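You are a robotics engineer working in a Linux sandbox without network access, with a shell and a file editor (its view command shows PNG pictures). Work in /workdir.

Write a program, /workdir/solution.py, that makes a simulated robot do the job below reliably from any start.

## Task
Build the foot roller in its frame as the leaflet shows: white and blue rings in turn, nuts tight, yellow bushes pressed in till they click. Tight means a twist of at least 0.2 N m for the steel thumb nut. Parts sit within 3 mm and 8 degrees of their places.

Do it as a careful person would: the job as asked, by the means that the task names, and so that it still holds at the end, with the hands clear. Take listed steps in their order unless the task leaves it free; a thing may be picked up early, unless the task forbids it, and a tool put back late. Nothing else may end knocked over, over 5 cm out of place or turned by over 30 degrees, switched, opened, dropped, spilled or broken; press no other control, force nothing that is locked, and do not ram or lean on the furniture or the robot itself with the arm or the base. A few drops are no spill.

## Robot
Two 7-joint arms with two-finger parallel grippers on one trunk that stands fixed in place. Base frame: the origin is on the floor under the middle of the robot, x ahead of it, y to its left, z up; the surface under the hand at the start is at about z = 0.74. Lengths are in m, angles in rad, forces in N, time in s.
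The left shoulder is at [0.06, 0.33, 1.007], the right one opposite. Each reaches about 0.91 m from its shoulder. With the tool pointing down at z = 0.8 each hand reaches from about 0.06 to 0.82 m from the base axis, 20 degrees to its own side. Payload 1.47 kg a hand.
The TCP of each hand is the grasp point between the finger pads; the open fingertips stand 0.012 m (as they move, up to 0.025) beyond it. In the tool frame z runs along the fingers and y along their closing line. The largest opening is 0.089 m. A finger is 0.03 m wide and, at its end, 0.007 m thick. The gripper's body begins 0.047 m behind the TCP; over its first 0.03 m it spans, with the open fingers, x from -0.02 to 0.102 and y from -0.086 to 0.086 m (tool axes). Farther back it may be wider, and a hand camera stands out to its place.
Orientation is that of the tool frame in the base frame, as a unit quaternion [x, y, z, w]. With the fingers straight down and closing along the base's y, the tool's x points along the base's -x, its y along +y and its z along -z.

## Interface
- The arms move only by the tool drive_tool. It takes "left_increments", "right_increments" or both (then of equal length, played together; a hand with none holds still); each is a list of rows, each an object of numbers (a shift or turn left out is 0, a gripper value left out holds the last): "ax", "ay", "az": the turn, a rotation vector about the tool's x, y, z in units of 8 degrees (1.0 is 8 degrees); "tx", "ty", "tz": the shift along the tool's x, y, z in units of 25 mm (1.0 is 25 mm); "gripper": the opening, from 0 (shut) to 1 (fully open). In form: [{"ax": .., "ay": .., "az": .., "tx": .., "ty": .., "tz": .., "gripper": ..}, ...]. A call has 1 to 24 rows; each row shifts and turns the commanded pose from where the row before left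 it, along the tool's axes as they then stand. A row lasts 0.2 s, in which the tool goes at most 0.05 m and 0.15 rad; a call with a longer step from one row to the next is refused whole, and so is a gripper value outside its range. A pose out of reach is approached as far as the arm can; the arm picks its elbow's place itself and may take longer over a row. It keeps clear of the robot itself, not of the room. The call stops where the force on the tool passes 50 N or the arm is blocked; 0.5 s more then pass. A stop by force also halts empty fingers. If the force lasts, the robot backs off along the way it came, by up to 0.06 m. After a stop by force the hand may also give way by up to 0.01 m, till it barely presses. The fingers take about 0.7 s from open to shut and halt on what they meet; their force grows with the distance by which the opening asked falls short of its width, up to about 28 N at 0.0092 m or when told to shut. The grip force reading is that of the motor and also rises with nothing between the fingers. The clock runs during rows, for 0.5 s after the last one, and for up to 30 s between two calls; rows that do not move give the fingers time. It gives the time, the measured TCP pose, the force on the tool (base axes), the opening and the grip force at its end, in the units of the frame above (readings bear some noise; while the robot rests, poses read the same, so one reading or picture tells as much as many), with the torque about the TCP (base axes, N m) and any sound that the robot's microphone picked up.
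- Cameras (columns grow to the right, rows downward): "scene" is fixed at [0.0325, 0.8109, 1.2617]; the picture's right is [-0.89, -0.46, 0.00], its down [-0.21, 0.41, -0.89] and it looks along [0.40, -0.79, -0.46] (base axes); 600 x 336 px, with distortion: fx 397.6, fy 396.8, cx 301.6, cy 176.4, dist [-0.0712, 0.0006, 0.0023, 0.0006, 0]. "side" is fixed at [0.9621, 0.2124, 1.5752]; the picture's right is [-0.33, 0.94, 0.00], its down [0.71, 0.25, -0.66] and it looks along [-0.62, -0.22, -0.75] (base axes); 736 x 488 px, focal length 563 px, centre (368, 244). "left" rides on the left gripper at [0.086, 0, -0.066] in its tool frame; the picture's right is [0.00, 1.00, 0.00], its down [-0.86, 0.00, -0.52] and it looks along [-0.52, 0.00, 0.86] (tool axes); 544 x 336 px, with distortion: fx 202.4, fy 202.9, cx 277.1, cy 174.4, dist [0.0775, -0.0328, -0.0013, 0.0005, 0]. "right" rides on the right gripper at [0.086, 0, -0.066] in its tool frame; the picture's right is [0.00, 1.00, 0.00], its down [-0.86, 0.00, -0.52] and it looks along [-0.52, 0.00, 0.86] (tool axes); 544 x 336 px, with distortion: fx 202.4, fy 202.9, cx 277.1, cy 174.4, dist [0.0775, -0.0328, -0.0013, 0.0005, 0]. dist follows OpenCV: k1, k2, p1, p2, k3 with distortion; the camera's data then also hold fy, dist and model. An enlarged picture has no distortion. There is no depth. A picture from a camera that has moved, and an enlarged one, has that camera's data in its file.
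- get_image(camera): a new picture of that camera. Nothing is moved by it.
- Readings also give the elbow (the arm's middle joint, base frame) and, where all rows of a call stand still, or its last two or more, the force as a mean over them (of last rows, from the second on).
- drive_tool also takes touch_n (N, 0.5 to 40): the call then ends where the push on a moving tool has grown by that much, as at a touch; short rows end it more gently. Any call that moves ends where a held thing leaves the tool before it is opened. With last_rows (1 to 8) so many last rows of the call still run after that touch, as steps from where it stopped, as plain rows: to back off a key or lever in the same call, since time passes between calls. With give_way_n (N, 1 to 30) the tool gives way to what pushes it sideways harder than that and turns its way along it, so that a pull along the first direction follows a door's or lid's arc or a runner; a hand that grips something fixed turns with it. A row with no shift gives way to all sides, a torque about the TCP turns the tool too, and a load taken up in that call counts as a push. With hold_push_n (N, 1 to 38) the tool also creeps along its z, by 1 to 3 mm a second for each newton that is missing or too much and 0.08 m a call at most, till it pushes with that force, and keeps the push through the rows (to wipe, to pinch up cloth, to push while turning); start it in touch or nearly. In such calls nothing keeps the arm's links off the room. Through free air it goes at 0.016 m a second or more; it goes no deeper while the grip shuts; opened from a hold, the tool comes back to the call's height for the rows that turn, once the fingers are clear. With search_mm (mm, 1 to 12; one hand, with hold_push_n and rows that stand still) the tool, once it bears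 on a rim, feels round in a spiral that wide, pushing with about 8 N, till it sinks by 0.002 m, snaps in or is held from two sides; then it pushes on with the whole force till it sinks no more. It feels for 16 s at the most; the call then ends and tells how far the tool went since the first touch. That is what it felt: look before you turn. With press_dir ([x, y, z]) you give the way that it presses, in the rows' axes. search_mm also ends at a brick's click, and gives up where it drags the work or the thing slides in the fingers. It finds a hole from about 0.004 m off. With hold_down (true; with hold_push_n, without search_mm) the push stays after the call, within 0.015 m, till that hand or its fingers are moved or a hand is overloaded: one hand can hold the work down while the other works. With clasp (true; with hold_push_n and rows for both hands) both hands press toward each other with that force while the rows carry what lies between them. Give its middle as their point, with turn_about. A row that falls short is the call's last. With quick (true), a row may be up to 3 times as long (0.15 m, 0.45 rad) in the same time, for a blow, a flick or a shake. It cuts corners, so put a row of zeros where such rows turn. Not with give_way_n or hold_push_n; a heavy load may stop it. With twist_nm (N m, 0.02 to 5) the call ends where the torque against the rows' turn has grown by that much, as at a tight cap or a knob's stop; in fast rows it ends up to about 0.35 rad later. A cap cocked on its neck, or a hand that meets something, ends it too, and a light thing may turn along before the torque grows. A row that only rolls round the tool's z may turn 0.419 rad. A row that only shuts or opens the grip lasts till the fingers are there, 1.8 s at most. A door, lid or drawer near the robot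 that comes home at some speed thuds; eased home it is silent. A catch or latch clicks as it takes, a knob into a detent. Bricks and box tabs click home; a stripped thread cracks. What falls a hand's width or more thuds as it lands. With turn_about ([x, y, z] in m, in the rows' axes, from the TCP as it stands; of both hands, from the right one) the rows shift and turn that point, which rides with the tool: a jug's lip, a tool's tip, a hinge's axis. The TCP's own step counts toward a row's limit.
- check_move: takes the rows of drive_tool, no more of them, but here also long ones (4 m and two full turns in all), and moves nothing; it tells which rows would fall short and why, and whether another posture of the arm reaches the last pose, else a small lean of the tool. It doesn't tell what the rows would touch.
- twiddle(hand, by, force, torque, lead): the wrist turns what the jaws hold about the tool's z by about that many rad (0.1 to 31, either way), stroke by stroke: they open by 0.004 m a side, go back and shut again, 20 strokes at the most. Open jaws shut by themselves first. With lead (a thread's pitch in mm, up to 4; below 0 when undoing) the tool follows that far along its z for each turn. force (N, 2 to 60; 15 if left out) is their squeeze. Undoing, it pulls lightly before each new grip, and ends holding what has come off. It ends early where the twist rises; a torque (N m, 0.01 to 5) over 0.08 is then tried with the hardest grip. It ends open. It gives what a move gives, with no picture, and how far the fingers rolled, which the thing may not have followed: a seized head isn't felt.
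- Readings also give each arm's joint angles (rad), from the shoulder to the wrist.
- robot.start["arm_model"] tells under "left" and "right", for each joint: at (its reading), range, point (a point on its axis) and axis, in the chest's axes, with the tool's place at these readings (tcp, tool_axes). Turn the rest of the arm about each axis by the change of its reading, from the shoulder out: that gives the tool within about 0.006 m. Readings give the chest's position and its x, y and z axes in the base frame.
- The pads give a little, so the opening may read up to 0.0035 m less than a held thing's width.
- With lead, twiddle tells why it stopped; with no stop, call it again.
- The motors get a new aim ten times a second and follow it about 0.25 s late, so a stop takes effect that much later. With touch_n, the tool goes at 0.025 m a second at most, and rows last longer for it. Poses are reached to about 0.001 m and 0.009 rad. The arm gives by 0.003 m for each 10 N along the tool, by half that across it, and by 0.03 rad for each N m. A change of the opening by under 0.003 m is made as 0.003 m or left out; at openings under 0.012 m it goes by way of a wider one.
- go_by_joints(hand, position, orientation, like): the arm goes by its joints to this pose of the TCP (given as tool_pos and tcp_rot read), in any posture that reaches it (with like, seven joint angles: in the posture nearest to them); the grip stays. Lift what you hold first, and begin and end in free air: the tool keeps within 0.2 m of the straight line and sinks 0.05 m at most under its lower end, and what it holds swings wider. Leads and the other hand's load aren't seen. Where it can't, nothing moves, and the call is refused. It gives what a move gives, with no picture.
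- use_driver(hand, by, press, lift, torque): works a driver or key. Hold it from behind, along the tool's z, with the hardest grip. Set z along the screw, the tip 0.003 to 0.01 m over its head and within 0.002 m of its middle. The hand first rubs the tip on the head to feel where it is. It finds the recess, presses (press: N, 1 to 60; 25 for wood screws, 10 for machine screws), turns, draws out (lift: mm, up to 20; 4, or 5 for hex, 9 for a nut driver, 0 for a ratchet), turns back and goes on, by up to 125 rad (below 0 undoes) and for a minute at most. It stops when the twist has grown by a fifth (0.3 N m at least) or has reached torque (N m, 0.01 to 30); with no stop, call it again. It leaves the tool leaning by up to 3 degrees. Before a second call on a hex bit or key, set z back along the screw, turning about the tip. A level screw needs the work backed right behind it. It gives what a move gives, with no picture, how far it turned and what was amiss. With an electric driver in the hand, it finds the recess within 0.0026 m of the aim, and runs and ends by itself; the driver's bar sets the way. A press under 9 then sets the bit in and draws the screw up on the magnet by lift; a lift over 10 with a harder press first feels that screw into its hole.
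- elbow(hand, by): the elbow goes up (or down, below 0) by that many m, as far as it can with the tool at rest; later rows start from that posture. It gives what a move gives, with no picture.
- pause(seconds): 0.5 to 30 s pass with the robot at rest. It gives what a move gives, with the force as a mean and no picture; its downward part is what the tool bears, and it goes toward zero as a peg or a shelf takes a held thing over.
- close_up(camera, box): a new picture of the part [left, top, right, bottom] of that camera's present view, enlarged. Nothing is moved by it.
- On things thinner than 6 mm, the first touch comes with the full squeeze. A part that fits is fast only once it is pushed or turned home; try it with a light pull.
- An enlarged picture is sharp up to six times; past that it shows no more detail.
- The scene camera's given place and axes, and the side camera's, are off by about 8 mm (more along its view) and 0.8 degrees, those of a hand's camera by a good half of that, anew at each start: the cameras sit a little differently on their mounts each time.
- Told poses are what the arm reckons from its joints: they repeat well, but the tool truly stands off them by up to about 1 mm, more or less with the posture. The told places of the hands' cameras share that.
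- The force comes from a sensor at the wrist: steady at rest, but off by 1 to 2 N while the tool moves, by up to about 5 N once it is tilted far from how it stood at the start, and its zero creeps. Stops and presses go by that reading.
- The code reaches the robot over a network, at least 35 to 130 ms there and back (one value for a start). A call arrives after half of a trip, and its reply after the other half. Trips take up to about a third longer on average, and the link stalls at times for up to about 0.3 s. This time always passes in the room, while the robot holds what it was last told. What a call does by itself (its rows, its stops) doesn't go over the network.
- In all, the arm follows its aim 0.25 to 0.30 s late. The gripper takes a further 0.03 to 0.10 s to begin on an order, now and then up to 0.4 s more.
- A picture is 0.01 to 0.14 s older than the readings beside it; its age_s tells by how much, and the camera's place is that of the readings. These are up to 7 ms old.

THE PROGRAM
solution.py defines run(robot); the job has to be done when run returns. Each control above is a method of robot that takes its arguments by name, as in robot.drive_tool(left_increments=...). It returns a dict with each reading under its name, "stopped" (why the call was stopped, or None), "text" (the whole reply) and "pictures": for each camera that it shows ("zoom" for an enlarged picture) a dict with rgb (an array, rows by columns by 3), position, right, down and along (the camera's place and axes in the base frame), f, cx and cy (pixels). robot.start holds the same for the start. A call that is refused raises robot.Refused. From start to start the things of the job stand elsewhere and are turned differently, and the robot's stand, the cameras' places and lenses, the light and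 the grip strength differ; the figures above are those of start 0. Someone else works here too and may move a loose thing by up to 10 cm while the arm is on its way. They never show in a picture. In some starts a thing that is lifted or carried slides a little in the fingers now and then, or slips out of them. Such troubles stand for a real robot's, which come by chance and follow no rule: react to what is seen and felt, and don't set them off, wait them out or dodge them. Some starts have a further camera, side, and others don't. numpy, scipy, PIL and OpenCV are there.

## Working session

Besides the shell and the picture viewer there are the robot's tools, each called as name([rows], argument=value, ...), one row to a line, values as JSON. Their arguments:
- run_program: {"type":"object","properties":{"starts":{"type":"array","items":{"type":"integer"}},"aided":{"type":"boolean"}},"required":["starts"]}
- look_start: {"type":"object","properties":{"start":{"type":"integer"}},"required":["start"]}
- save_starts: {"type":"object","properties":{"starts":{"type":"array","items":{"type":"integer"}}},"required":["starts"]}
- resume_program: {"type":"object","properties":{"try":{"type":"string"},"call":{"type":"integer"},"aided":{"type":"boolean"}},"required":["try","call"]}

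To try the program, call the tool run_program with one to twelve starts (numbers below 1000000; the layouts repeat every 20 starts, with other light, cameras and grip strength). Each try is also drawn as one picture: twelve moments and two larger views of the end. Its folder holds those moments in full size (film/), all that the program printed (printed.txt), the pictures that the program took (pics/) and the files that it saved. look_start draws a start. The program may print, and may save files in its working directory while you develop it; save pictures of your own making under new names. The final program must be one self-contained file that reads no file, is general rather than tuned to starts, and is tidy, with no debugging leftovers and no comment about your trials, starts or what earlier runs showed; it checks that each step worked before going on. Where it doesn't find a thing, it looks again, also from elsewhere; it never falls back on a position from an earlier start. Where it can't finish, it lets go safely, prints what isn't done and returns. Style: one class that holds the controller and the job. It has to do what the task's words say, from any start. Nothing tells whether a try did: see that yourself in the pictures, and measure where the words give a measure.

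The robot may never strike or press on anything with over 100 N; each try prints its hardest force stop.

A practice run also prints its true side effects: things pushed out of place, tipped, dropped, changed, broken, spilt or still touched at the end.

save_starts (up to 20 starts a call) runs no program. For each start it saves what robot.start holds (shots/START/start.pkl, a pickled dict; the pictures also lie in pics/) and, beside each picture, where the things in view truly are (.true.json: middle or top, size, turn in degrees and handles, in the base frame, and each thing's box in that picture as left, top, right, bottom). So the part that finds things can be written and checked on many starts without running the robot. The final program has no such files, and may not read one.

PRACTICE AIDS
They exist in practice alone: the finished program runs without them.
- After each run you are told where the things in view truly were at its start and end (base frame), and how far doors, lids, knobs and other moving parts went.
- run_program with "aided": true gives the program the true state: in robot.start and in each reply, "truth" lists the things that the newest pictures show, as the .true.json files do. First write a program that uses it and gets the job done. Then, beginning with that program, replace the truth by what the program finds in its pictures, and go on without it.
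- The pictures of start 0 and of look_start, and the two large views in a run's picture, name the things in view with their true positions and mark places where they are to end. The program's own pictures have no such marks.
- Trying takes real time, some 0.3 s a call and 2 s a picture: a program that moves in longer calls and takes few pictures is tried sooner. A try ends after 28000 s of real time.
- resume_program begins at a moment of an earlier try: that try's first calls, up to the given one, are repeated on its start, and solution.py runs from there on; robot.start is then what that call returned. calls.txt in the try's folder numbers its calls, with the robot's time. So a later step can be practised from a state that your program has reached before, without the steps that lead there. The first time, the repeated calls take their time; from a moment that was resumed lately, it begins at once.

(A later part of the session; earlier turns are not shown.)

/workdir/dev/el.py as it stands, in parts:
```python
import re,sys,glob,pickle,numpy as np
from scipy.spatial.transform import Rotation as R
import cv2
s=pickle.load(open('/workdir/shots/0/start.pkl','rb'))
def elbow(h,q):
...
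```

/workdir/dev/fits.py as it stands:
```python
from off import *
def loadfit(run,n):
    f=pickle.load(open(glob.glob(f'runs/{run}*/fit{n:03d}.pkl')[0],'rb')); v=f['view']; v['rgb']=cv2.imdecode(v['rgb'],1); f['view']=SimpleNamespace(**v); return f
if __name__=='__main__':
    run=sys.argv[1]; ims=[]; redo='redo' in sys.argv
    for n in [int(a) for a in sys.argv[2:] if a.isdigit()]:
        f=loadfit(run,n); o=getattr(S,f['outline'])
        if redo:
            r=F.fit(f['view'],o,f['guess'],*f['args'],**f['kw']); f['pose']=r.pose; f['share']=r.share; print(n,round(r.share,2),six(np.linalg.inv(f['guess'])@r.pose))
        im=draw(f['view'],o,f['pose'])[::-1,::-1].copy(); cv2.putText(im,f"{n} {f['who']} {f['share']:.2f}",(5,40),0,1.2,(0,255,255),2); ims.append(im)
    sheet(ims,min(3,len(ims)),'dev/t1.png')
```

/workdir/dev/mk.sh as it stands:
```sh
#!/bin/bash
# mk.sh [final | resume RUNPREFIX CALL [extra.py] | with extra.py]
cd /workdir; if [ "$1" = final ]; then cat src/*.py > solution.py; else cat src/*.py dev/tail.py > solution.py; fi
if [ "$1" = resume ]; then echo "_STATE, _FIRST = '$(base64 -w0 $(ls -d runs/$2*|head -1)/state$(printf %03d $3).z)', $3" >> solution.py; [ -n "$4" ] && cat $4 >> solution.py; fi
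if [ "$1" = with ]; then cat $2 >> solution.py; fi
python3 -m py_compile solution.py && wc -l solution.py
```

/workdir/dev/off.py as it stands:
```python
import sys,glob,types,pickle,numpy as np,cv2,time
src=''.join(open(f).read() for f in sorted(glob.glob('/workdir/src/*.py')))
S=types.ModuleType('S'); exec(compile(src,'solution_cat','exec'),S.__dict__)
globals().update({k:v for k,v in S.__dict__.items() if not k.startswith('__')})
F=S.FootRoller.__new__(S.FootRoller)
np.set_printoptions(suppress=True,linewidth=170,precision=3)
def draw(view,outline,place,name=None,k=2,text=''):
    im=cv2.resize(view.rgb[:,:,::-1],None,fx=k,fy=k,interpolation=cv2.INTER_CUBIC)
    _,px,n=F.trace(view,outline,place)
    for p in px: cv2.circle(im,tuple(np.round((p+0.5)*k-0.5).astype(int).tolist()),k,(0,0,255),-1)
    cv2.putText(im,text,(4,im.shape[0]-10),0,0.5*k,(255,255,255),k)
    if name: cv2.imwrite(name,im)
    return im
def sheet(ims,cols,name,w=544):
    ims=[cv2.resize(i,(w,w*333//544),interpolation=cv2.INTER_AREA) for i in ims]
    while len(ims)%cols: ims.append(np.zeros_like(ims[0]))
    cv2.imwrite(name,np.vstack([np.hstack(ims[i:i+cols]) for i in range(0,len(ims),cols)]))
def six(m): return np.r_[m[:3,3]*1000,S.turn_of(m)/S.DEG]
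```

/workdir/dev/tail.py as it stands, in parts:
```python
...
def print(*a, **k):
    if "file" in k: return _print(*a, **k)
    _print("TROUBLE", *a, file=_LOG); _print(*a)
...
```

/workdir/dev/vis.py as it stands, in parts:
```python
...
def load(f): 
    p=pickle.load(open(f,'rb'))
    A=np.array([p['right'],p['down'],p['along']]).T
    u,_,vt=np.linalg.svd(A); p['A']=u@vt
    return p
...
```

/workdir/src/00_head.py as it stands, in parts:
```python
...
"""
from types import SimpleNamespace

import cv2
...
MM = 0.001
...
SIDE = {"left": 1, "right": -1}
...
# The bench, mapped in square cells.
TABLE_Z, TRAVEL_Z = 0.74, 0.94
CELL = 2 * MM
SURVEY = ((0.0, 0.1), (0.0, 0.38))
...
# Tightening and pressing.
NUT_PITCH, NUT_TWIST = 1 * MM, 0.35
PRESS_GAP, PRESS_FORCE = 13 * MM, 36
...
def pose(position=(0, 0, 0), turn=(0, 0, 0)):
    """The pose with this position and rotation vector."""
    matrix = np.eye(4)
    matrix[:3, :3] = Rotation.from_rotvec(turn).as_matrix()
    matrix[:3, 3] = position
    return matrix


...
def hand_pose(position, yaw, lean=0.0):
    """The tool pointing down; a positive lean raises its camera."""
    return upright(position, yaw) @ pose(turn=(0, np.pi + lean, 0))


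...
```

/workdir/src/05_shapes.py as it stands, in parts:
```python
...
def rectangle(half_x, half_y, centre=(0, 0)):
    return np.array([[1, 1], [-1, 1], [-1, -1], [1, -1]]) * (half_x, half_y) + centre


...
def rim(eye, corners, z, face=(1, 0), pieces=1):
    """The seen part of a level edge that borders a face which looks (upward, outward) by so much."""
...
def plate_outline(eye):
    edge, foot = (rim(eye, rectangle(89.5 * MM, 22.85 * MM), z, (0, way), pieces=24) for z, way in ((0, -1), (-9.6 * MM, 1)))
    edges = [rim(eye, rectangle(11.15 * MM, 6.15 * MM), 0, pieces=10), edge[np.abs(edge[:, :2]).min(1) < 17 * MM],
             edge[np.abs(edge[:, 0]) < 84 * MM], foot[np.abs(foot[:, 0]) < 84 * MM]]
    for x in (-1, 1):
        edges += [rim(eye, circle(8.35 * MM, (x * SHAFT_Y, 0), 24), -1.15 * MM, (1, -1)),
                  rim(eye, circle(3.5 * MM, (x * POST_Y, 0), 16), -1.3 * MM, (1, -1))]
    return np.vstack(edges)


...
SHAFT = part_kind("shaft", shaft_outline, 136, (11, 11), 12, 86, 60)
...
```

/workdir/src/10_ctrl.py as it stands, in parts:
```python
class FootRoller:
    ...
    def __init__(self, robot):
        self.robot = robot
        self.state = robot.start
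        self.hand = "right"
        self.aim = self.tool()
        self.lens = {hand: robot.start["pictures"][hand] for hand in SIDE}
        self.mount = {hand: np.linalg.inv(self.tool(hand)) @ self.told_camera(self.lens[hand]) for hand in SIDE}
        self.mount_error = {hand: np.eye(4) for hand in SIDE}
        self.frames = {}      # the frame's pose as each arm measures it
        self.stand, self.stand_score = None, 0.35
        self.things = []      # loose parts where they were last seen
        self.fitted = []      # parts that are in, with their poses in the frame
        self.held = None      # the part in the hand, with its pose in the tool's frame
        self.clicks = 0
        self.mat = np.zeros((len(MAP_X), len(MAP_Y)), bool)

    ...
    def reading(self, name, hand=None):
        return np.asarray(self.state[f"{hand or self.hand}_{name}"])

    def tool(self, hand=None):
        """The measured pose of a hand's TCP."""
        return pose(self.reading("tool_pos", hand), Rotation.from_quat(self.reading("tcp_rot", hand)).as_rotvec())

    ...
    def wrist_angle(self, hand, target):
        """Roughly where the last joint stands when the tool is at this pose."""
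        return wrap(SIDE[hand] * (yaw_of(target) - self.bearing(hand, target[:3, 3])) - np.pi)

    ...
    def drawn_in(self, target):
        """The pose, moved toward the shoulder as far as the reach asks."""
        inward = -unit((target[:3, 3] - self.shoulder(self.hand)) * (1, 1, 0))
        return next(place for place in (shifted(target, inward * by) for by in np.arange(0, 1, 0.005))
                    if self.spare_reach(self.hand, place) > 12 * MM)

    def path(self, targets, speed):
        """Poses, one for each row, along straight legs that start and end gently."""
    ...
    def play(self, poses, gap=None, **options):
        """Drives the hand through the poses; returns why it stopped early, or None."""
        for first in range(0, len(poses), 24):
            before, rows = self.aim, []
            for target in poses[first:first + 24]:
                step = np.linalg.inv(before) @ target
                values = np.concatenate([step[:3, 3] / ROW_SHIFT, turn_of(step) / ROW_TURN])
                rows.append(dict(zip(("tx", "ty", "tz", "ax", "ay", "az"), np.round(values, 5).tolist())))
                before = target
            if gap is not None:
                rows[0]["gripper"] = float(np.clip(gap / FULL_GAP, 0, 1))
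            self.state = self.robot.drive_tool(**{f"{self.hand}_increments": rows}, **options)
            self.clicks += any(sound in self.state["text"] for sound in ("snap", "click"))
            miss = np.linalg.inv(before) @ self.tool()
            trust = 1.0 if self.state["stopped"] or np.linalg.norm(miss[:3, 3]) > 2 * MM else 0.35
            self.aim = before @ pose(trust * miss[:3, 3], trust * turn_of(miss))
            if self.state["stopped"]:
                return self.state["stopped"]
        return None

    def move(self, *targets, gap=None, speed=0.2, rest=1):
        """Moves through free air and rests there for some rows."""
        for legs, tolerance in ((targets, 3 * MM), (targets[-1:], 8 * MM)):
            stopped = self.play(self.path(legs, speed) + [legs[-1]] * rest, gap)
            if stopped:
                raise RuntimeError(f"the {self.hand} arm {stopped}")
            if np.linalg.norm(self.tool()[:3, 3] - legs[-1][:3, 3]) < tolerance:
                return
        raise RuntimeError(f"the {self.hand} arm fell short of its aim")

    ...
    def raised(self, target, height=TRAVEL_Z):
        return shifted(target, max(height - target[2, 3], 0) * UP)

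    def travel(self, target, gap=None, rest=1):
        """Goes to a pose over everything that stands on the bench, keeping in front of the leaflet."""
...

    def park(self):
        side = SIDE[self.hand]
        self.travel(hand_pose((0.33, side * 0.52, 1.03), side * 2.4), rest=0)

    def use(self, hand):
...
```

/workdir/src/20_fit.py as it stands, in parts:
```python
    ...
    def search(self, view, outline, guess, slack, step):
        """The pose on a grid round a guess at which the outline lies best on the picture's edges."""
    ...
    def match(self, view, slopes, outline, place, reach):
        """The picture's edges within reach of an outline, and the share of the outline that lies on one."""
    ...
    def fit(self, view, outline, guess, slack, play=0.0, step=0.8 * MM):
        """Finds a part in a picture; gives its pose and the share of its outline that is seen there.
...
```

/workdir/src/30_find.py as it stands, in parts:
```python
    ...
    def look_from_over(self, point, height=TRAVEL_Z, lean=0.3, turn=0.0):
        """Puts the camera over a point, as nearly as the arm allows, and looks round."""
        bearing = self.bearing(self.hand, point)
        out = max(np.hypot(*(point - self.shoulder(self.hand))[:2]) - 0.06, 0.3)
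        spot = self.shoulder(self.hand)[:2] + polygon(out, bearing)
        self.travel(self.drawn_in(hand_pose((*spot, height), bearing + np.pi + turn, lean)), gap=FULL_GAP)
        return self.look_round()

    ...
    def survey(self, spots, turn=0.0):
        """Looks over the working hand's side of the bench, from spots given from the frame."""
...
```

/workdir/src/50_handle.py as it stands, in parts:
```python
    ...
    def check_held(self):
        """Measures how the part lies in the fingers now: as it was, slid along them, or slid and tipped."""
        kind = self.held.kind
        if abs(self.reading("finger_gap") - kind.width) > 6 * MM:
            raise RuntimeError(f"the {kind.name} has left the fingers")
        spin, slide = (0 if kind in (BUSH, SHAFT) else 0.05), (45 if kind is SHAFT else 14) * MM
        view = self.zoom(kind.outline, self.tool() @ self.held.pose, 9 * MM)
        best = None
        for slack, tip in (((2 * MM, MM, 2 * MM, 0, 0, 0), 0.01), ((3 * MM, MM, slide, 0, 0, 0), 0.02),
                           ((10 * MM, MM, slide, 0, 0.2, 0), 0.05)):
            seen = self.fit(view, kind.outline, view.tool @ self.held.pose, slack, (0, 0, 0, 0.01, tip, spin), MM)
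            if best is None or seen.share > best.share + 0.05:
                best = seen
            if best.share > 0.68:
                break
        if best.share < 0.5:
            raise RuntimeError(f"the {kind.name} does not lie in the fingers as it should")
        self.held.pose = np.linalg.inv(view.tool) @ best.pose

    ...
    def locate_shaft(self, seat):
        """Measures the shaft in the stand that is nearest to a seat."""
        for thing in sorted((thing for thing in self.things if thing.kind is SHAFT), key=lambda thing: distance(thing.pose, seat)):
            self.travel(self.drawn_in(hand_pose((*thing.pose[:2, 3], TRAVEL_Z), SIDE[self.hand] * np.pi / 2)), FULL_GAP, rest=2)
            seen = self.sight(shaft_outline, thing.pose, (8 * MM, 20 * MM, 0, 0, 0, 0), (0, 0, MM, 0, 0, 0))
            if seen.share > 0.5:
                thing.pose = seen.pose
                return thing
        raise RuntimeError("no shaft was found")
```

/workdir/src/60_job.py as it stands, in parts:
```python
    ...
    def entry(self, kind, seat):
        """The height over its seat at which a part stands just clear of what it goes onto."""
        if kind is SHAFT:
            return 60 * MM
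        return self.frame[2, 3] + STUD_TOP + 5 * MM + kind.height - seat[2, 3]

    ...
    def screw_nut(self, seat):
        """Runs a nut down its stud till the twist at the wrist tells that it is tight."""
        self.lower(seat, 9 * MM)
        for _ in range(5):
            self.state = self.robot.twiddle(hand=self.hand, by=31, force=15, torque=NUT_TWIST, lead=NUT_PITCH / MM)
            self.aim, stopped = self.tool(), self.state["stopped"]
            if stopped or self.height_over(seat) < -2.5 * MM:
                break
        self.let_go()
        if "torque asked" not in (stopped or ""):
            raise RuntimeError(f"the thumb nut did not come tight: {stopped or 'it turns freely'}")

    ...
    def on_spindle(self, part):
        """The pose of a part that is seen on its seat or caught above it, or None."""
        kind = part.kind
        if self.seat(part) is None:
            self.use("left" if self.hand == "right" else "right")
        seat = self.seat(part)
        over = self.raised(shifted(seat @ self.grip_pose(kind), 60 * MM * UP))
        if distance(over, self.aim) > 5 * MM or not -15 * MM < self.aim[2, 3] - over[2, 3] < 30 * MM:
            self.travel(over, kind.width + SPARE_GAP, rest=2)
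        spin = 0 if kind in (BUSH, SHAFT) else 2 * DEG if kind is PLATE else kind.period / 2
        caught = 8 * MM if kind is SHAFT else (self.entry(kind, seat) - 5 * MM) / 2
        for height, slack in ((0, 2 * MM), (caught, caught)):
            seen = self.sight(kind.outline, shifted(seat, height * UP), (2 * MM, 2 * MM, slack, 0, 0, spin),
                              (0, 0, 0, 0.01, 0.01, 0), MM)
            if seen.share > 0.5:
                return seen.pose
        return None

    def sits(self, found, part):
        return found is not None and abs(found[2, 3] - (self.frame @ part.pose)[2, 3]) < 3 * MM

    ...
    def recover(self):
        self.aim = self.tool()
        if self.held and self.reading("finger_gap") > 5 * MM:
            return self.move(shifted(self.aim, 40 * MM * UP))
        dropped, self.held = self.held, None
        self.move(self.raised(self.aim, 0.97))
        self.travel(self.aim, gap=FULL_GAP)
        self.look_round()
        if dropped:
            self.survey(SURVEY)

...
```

View /workdir/dev/t1.png

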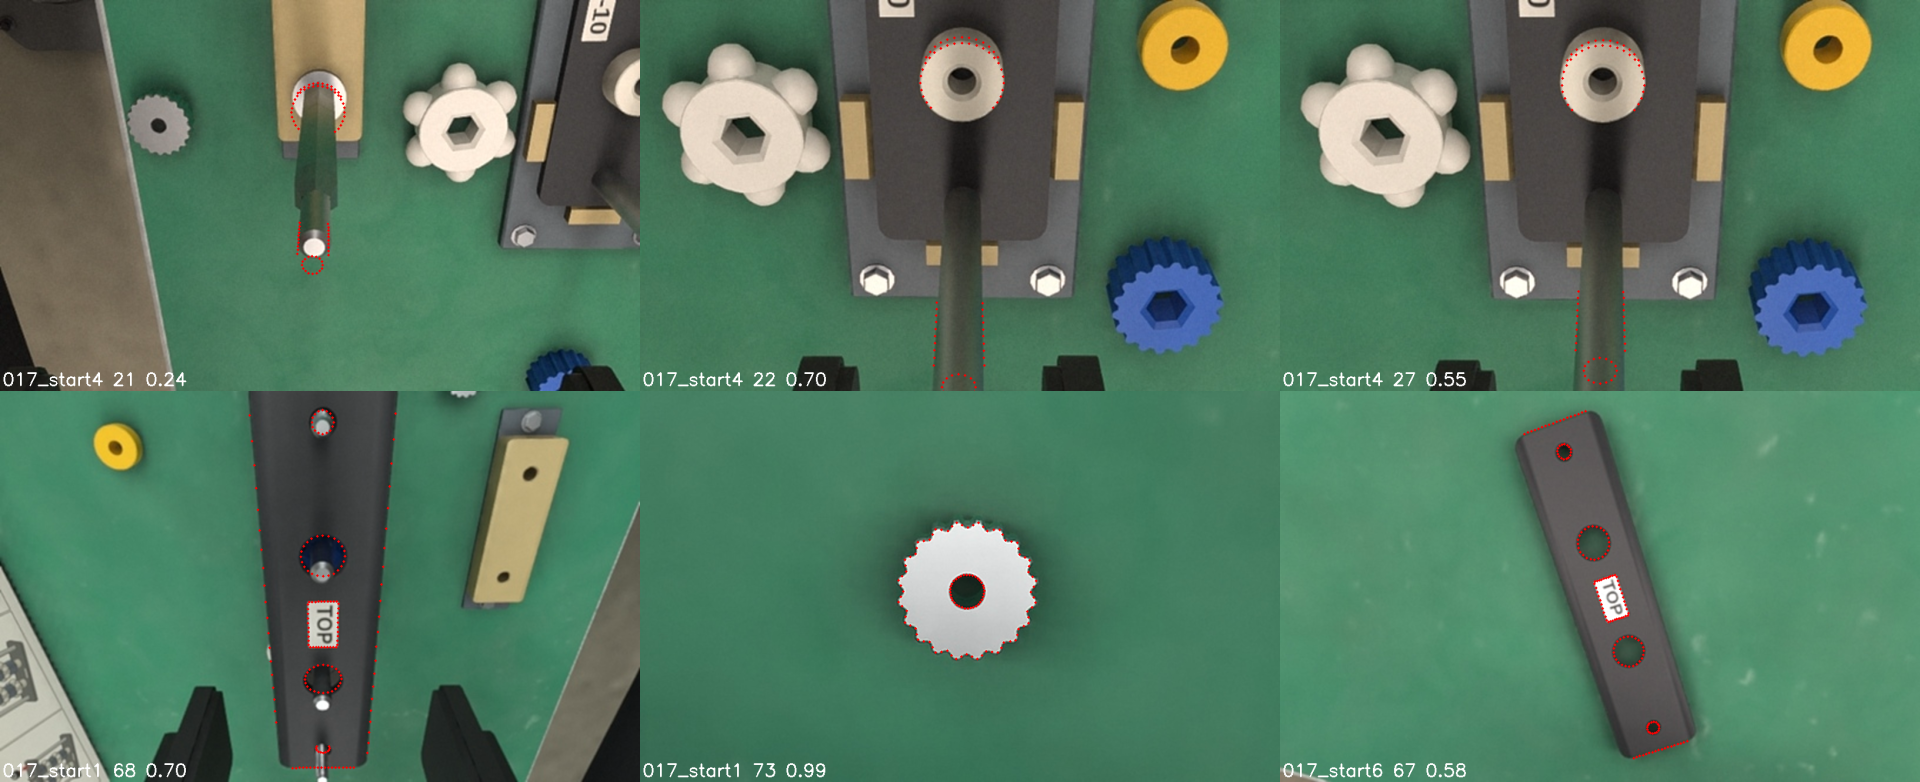

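```bash
cd /workdir && sed -i "s#glob.glob(f'runs/{run}\*/fit{n:03d}.pkl')\[0\]#sorted(glob.glob(f'runs/{run}*/fit{n:03d}.pkl'),key=len)[0]#" dev/fits.py && cat > dev/sh.py <<'E'
import sys,glob,re,collections,numpy as np
D=collections.defaultdict(list)
for p in sys.argv[1:]:
  for f in glob.glob(f'runs/{p}*/log.txt'):
    for l in open(f):
        m=re.match(r' fit\d+ (\w+) (\w+) ([\d.]+)',l)
        if m: D[m[1],m[2]].append(float(m[3]))
for k,v in sorted(D.items()):
    v=sorted(v); print(*k,len(v),'low',*[int(x*100) for x in v[:12]],'med',np.median(v))
E
python3 dev/sh.py 017
```

```text
calibrate frame 128 low 23 28 59 59 60 60 63 68 98 98 98 98 med 1.0
check_held blue 34 low 42 87 88 89 89 90 90 90 91 92 92 93 med 0.94
check_held bush 12 low 73 78 80 84 86 88 88 88 89 90 92 93 med 0.88
check_held nut 12 low 97 98 98 98 98 98 98 99 100 100 100 100 med 0.98
check_held plate 8 low 66 66 66 71 72 74 77 81 med 0.715
check_held shaft 17 low 21 82 83 83 85 86 87 87 87 88 88 89 med 0.87
check_held white 33 low 71 72 74 75 75 75 75 76 76 77 77 77 med 0.8
close_on blue 41 low 0 1 79 82 83 83 83 83 85 86 88 91 med 0.94
close_on bush 14 low 89 95 96 96 98 98 98 98 98 98 99 99 med 0.98
close_on nut 19 low 1 87 87 92 92 93 94 94 94 95 95 95 med 0.95
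close_on plate 7 low 74 77 77 78 78 80 81 med 0.78
close_on shaft 19 low 38 45 50 51 75 92 93 93 95 95 96 96 med 0.95
close_on white 35 low 1 76 77 79 80 82 84 84 85 85 86 86 med 0.87
locate blue 41 low 91 92 92 93 94 94 94 94 95 95 95 96 med 0.99
locate bush 30 low 20 20 20 20 21 21 23 24 25 25 26 26 med 0.295
locate nut 17 low 93 97 99 100 100 100 100 100 100 100 100 100 med 1.0
locate plate 8 low 48 52 57 59 68 71 72 74 med 0.635
locate white 35 low 59 76 78 78 78 79 80 80 80 80 80 81 med 0.82
locate_shaft shaft 16 low 24 68 71 88 88 89 89 91 91 93 93 93 med 0.91
on_spindle blue 47 low 9 11 11 11 12 14 15 16 17 17 18 18 med 0.7
on_spindle bush 21 low 24 28 28 30 30 30 32 34 35 35 83 83 med 0.83
on_spindle nut 22 low 17 18 18 19 19 20 24 28 75 76 78 81 med 0.795
on_spindle plate 8 low 19 23 65 65 67 67 70 70 med 0.66
on_spindle shaft 20 low 46 51 55 62 70 81 86 86 87 89 89 91 med 0.89
on_spindle white 34 low 12 16 57 60 62 63 63 63 63 64 64 64 med 0.66
```

```bash
cd /workdir && python3 - <<'E'
import sys; sys.path.insert(0,'/workdir/dev'); from ed import *
sub('05_shapes.py','''    edge, foot = (rim(eye, rectangle(89.5 * MM, 22.85 * MM), z, (0, way), pieces=24) for z, way in ((0, -1), (-9.6 * MM, 1)))
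''','''    corners = rectangle(89.5 * MM, 22.85 * MM)
    edge, foot = rim(eye, corners, 0, (0.22, -1), pieces=24), rim(eye, corners, -9.6 * MM, (0, 1), pieces=24)
''')
sub('50_handle.py','(8 * MM, 20 * MM, 0, 0, 0, 0), (0, 0, MM, 0, 0, 0))','(20 * MM, 20 * MM, 0, 0, 0, 0), (0, 0, MM, 0, 0, 0))')
sub('10_ctrl.py','''            if self.state["stopped"]:
                return self.state["stopped"]
''','''            if self.state["stopped"]:
                if self.held and "left the tool" in self.state["stopped"]:
                    self.lose_hold()
                return self.state["stopped"]
''')
sub('10_ctrl.py','''    def move(self, *targets''','''    def lose_hold(self):
        name, self.held = self.held.kind.name, None
        raise RuntimeError(f"the {name} has slipped out of the fingers")

    def move(self, *targets''')
sub('10_ctrl.py','''    def park(self):
        side = SIDE[self.hand]
        self.travel(hand_pose((0.33, side * 0.52, 1.03), side * 2.4), rest=0)
''','''    def untwist(self):
        """Brings the empty arm back to its plain posture, elbow up, if it has wound itself away from that."""
        joints, heading = self.reading("joint angles"), -SIDE[self.hand] * self.bearing(self.hand, self.aim[:3, 3])
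        if abs(joints[0] - heading) + abs(joints[2]) > 1.8:
            self.move(self.drawn_in(self.raised(self.aim, HIGH_Z)), rest=0)
            plain = [heading, joints[1], 0, joints[3], 0, joints[5], self.wrist_angle(self.hand, self.aim)]
            with suppress(self.robot.Refused):
                self.state = self.robot.go_by_joints(
                    hand=self.hand, position=self.aim[:3, 3].tolist(), like=[float(angle) for angle in plain],
                    orientation=Rotation.from_matrix(self.aim[:3, :3]).as_quat().tolist())
            self.aim = self.tool()

    def park(self):
        side = SIDE[self.hand]
        self.travel(hand_pose((0.33, side * 0.52, HIGH_Z), side * 2.4), rest=0)
        self.untwist()
''')
sub('00_head.py','TABLE_Z, TRAVEL_Z = 0.74, 0.94','TABLE_Z, TRAVEL_Z, HIGH_Z = 0.74, 0.94, 1.03')
sub('00_head.py','from types import SimpleNamespace\n','import re\nfrom contextlib import suppress\nfrom types import SimpleNamespace\n')
sub('30_find.py','''        bearing = self.bearing(self.hand, point)
        out =''','''        self.untwist()
        bearing = self.bearing(self.hand, point)
        out =''')
sub('00_head.py','NUT_PITCH, NUT_TWIST = 1 * MM, 0.35','NUT_PITCH, NUT_TWIST, LEAST_TWIST = 1 * MM, 0.35, 0.26')
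sub('60_job.py','''        if "torque asked" not in (stopped or ""):
''','''        told = re.search(r"([\\d.]+) N m", stopped)
        twist = NUT_TWIST if "torque asked" in stopped else float(told[1]) if told else 0.0
        if twist < LEAST_TWIST:
''')
sub('60_job.py','self.aim, stopped = self.tool(), self.state["stopped"]','self.aim, stopped = self.tool(), self.state["stopped"] or ""')
sub('60_job.py','''        caught = 8 * MM if kind is SHAFT else (self.entry(kind, seat) - 5 * MM) / 2
        for height, slack in ((0, 2 * MM), (caught, caught)):''','''        caught = (self.entry(kind, seat) - 5 * MM) / 2
        for height, slack in ((0, 2 * MM), (caught, caught))[:1 if kind is SHAFT else 2]:''')
sub('60_job.py','''            if seen.share > 0.5:
                return seen.pose''','''            if seen.share > 0.52 and (kind is not SHAFT or self.sits(seen.pose, part)):
                return seen.pose''')
sub('60_job.py','''        dropped, self.held = self.held, None
''','''        self.held = None
''')
sub('60_job.py','''        if dropped:
            self.survey(SURVEY)''','''        self.survey(SURVEY)''')
sub('50_handle.py','''            raise RuntimeError(f"the {kind.name} has left the fingers")''','''            self.lose_hold()''')
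E
python3 - <<'E'
import sys; sys.path.insert(0,'/workdir/dev')
from fits import *
for f in sorted(glob.glob('runs/017*/log.txt')):
    for l in open(f):
        if l.startswith(' fit') and (' plate ' in l or 'locate_shaft' in l):
            n=int(l.split()[0][3:]); g=loadfit(f.split('/')[1]+'/',n) if 0 else None
            g=pickle.load(open(f.replace('log.txt',f'fit{n:03d}.pkl'),'rb')); v=g['view']; v['rgb']=cv2.imdecode(v['rgb'],1); v=SimpleNamespace(**v)
            a=g['args']
            if 'shaft' in l: a=((.02,.02,0,0,0,0),)+a[1:]
            r=F.fit(v,getattr(S,g['outline']),g['guess'],*a,**g['kw'])
            print(g['who'][:8],f"{g['share']:.2f}>{r.share:.2f}({np.linalg.norm(r.pose[:3,3]-g['pose'][:3,3])*1000:.1f})",end='; ')
    print()
E
```

```text
locate_s 0.88>0.88(0.0); locate_s 0.93>0.93(0.0); locate 0.68>0.68(0.0); close_on 0.80>0.79(0.0); check_he 0.81>0.81(0.0); on_spind 0.70>0.71(0.1); 
locate_s 0.93>0.93(0.0); locate_s 0.95>0.95(0.0); locate 0.48>0.69(1.5); locate 0.59>0.70(2.3); close_on 0.78>0.74(0.1); on_spind 0.19>0.17(1.4); on_spind 0.23>0.22(6.9); locate 0.52>0.59(0.8); close_on 0.77>0.76(0.0); check_he 0.74>0.73(0.5); on_spind 0.65>0.65(0.0); 
locate_s 0.91>0.91(0.0); locate_s 0.96>0.96(0.0); locate 0.71>0.71(0.0); close_on 0.78>0.77(0.0); check_he 0.71>0.62(0.9); on_spind 0.70>0.69(0.0); 
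locate_s 0.68>0.71(0.0); locate_s 0.93>0.93(0.0); locate 0.74>0.74(0.0); close_on 0.74>0.73(0.2); check_he 0.77>0.76(0.0); on_spind 0.67>0.67(0.0); 
locate_s 0.89>0.86(0.0); locate_s 0.88>0.88(0.0); locate 0.72>0.71(0.0); close_on 0.77>0.76(0.0); check_he 0.72>0.72(0.4); on_spind 0.65>0.64(0.0); 
locate_s 0.71>0.93(4.3); locate_s 0.24>0.80(6.2); 
locate_s 0.89>0.89(0.0); locate_s 0.95>0.93(0.0); locate 0.58>0.67(0.3); close_on 0.81>0.84(0.1); check_he 0.66>0.70(0.6); check_he 0.66>0.70(0.6); check_he 0.66>0.70(0.6); on_spind 0.67>0.65(0.0); 
locate_s 0.91>0.91(0.1); locate_s 0.93>0.93(0.0); 
```

```bash
cd /workdir && dev/mk.sh && cat dev/st.py
```

```text
1203 solution.py
# st.py runprefix : per-run summary of troubles and unusual fits
import re,sys,glob
for d in sorted(glob.glob(f'/workdir/runs/{sys.argv[1]}*')):
    h=None; out=[]; step=''; last=''; n=0
    for l in open(d+'/log.txt',errors='ignore'):
        m=re.match(r'  #(\d+) \w+ ([lr]) t(\d+)',l)
        if m:
            h=m.group(2); n=m.group(1); t=m.group(3)
            if 'search_mm' in l: out.append(f'{step}:search#{n}')
            if 'heard' in l and 'bush' not in step: out.append(f"{step}:#{n} heard {l.split('heard: ')[1].split('|')[0].strip()}")
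        if l.startswith('ADD'): w=l.split(); step=w[1]+(w[3] if w[2] in('top','thumb','yellow') else w[2])
        m=re.match(r' fit(\d+) (check_held|on_spindle|close_on) \w+ ([\d.]+) d(\[.*?\])',l)
        if m:
            v=eval(m.group(4)); s=float(m.group(3))
            if s<0.56 or max(abs(v[0]),abs(v[1]))>2 or abs(v[2])>2.4 or max(map(abs,v[3:5]))>1.6: out.append(f"{step}:f{m.group(1)} {m.group(2)[:5]} {h} {s} {m.group(4).replace(' ','')}")
        if l.startswith('TROUBLE'): out.append(f"{step}:#{n} !{l[8:].strip()[:90]}")
        if l.startswith(('PUT_DOWN','SEARCH','RESCUE')): out.append(f"{step}:{l.split()[0].lower()}")
        if 'Error' in l: out.append(l.strip())
    print(d.split('/')[-1],'calls',n,'t',t,'|',' | '.join(out)[:int(sys.argv[2]) if len(sys.argv)>2 else 900])
```

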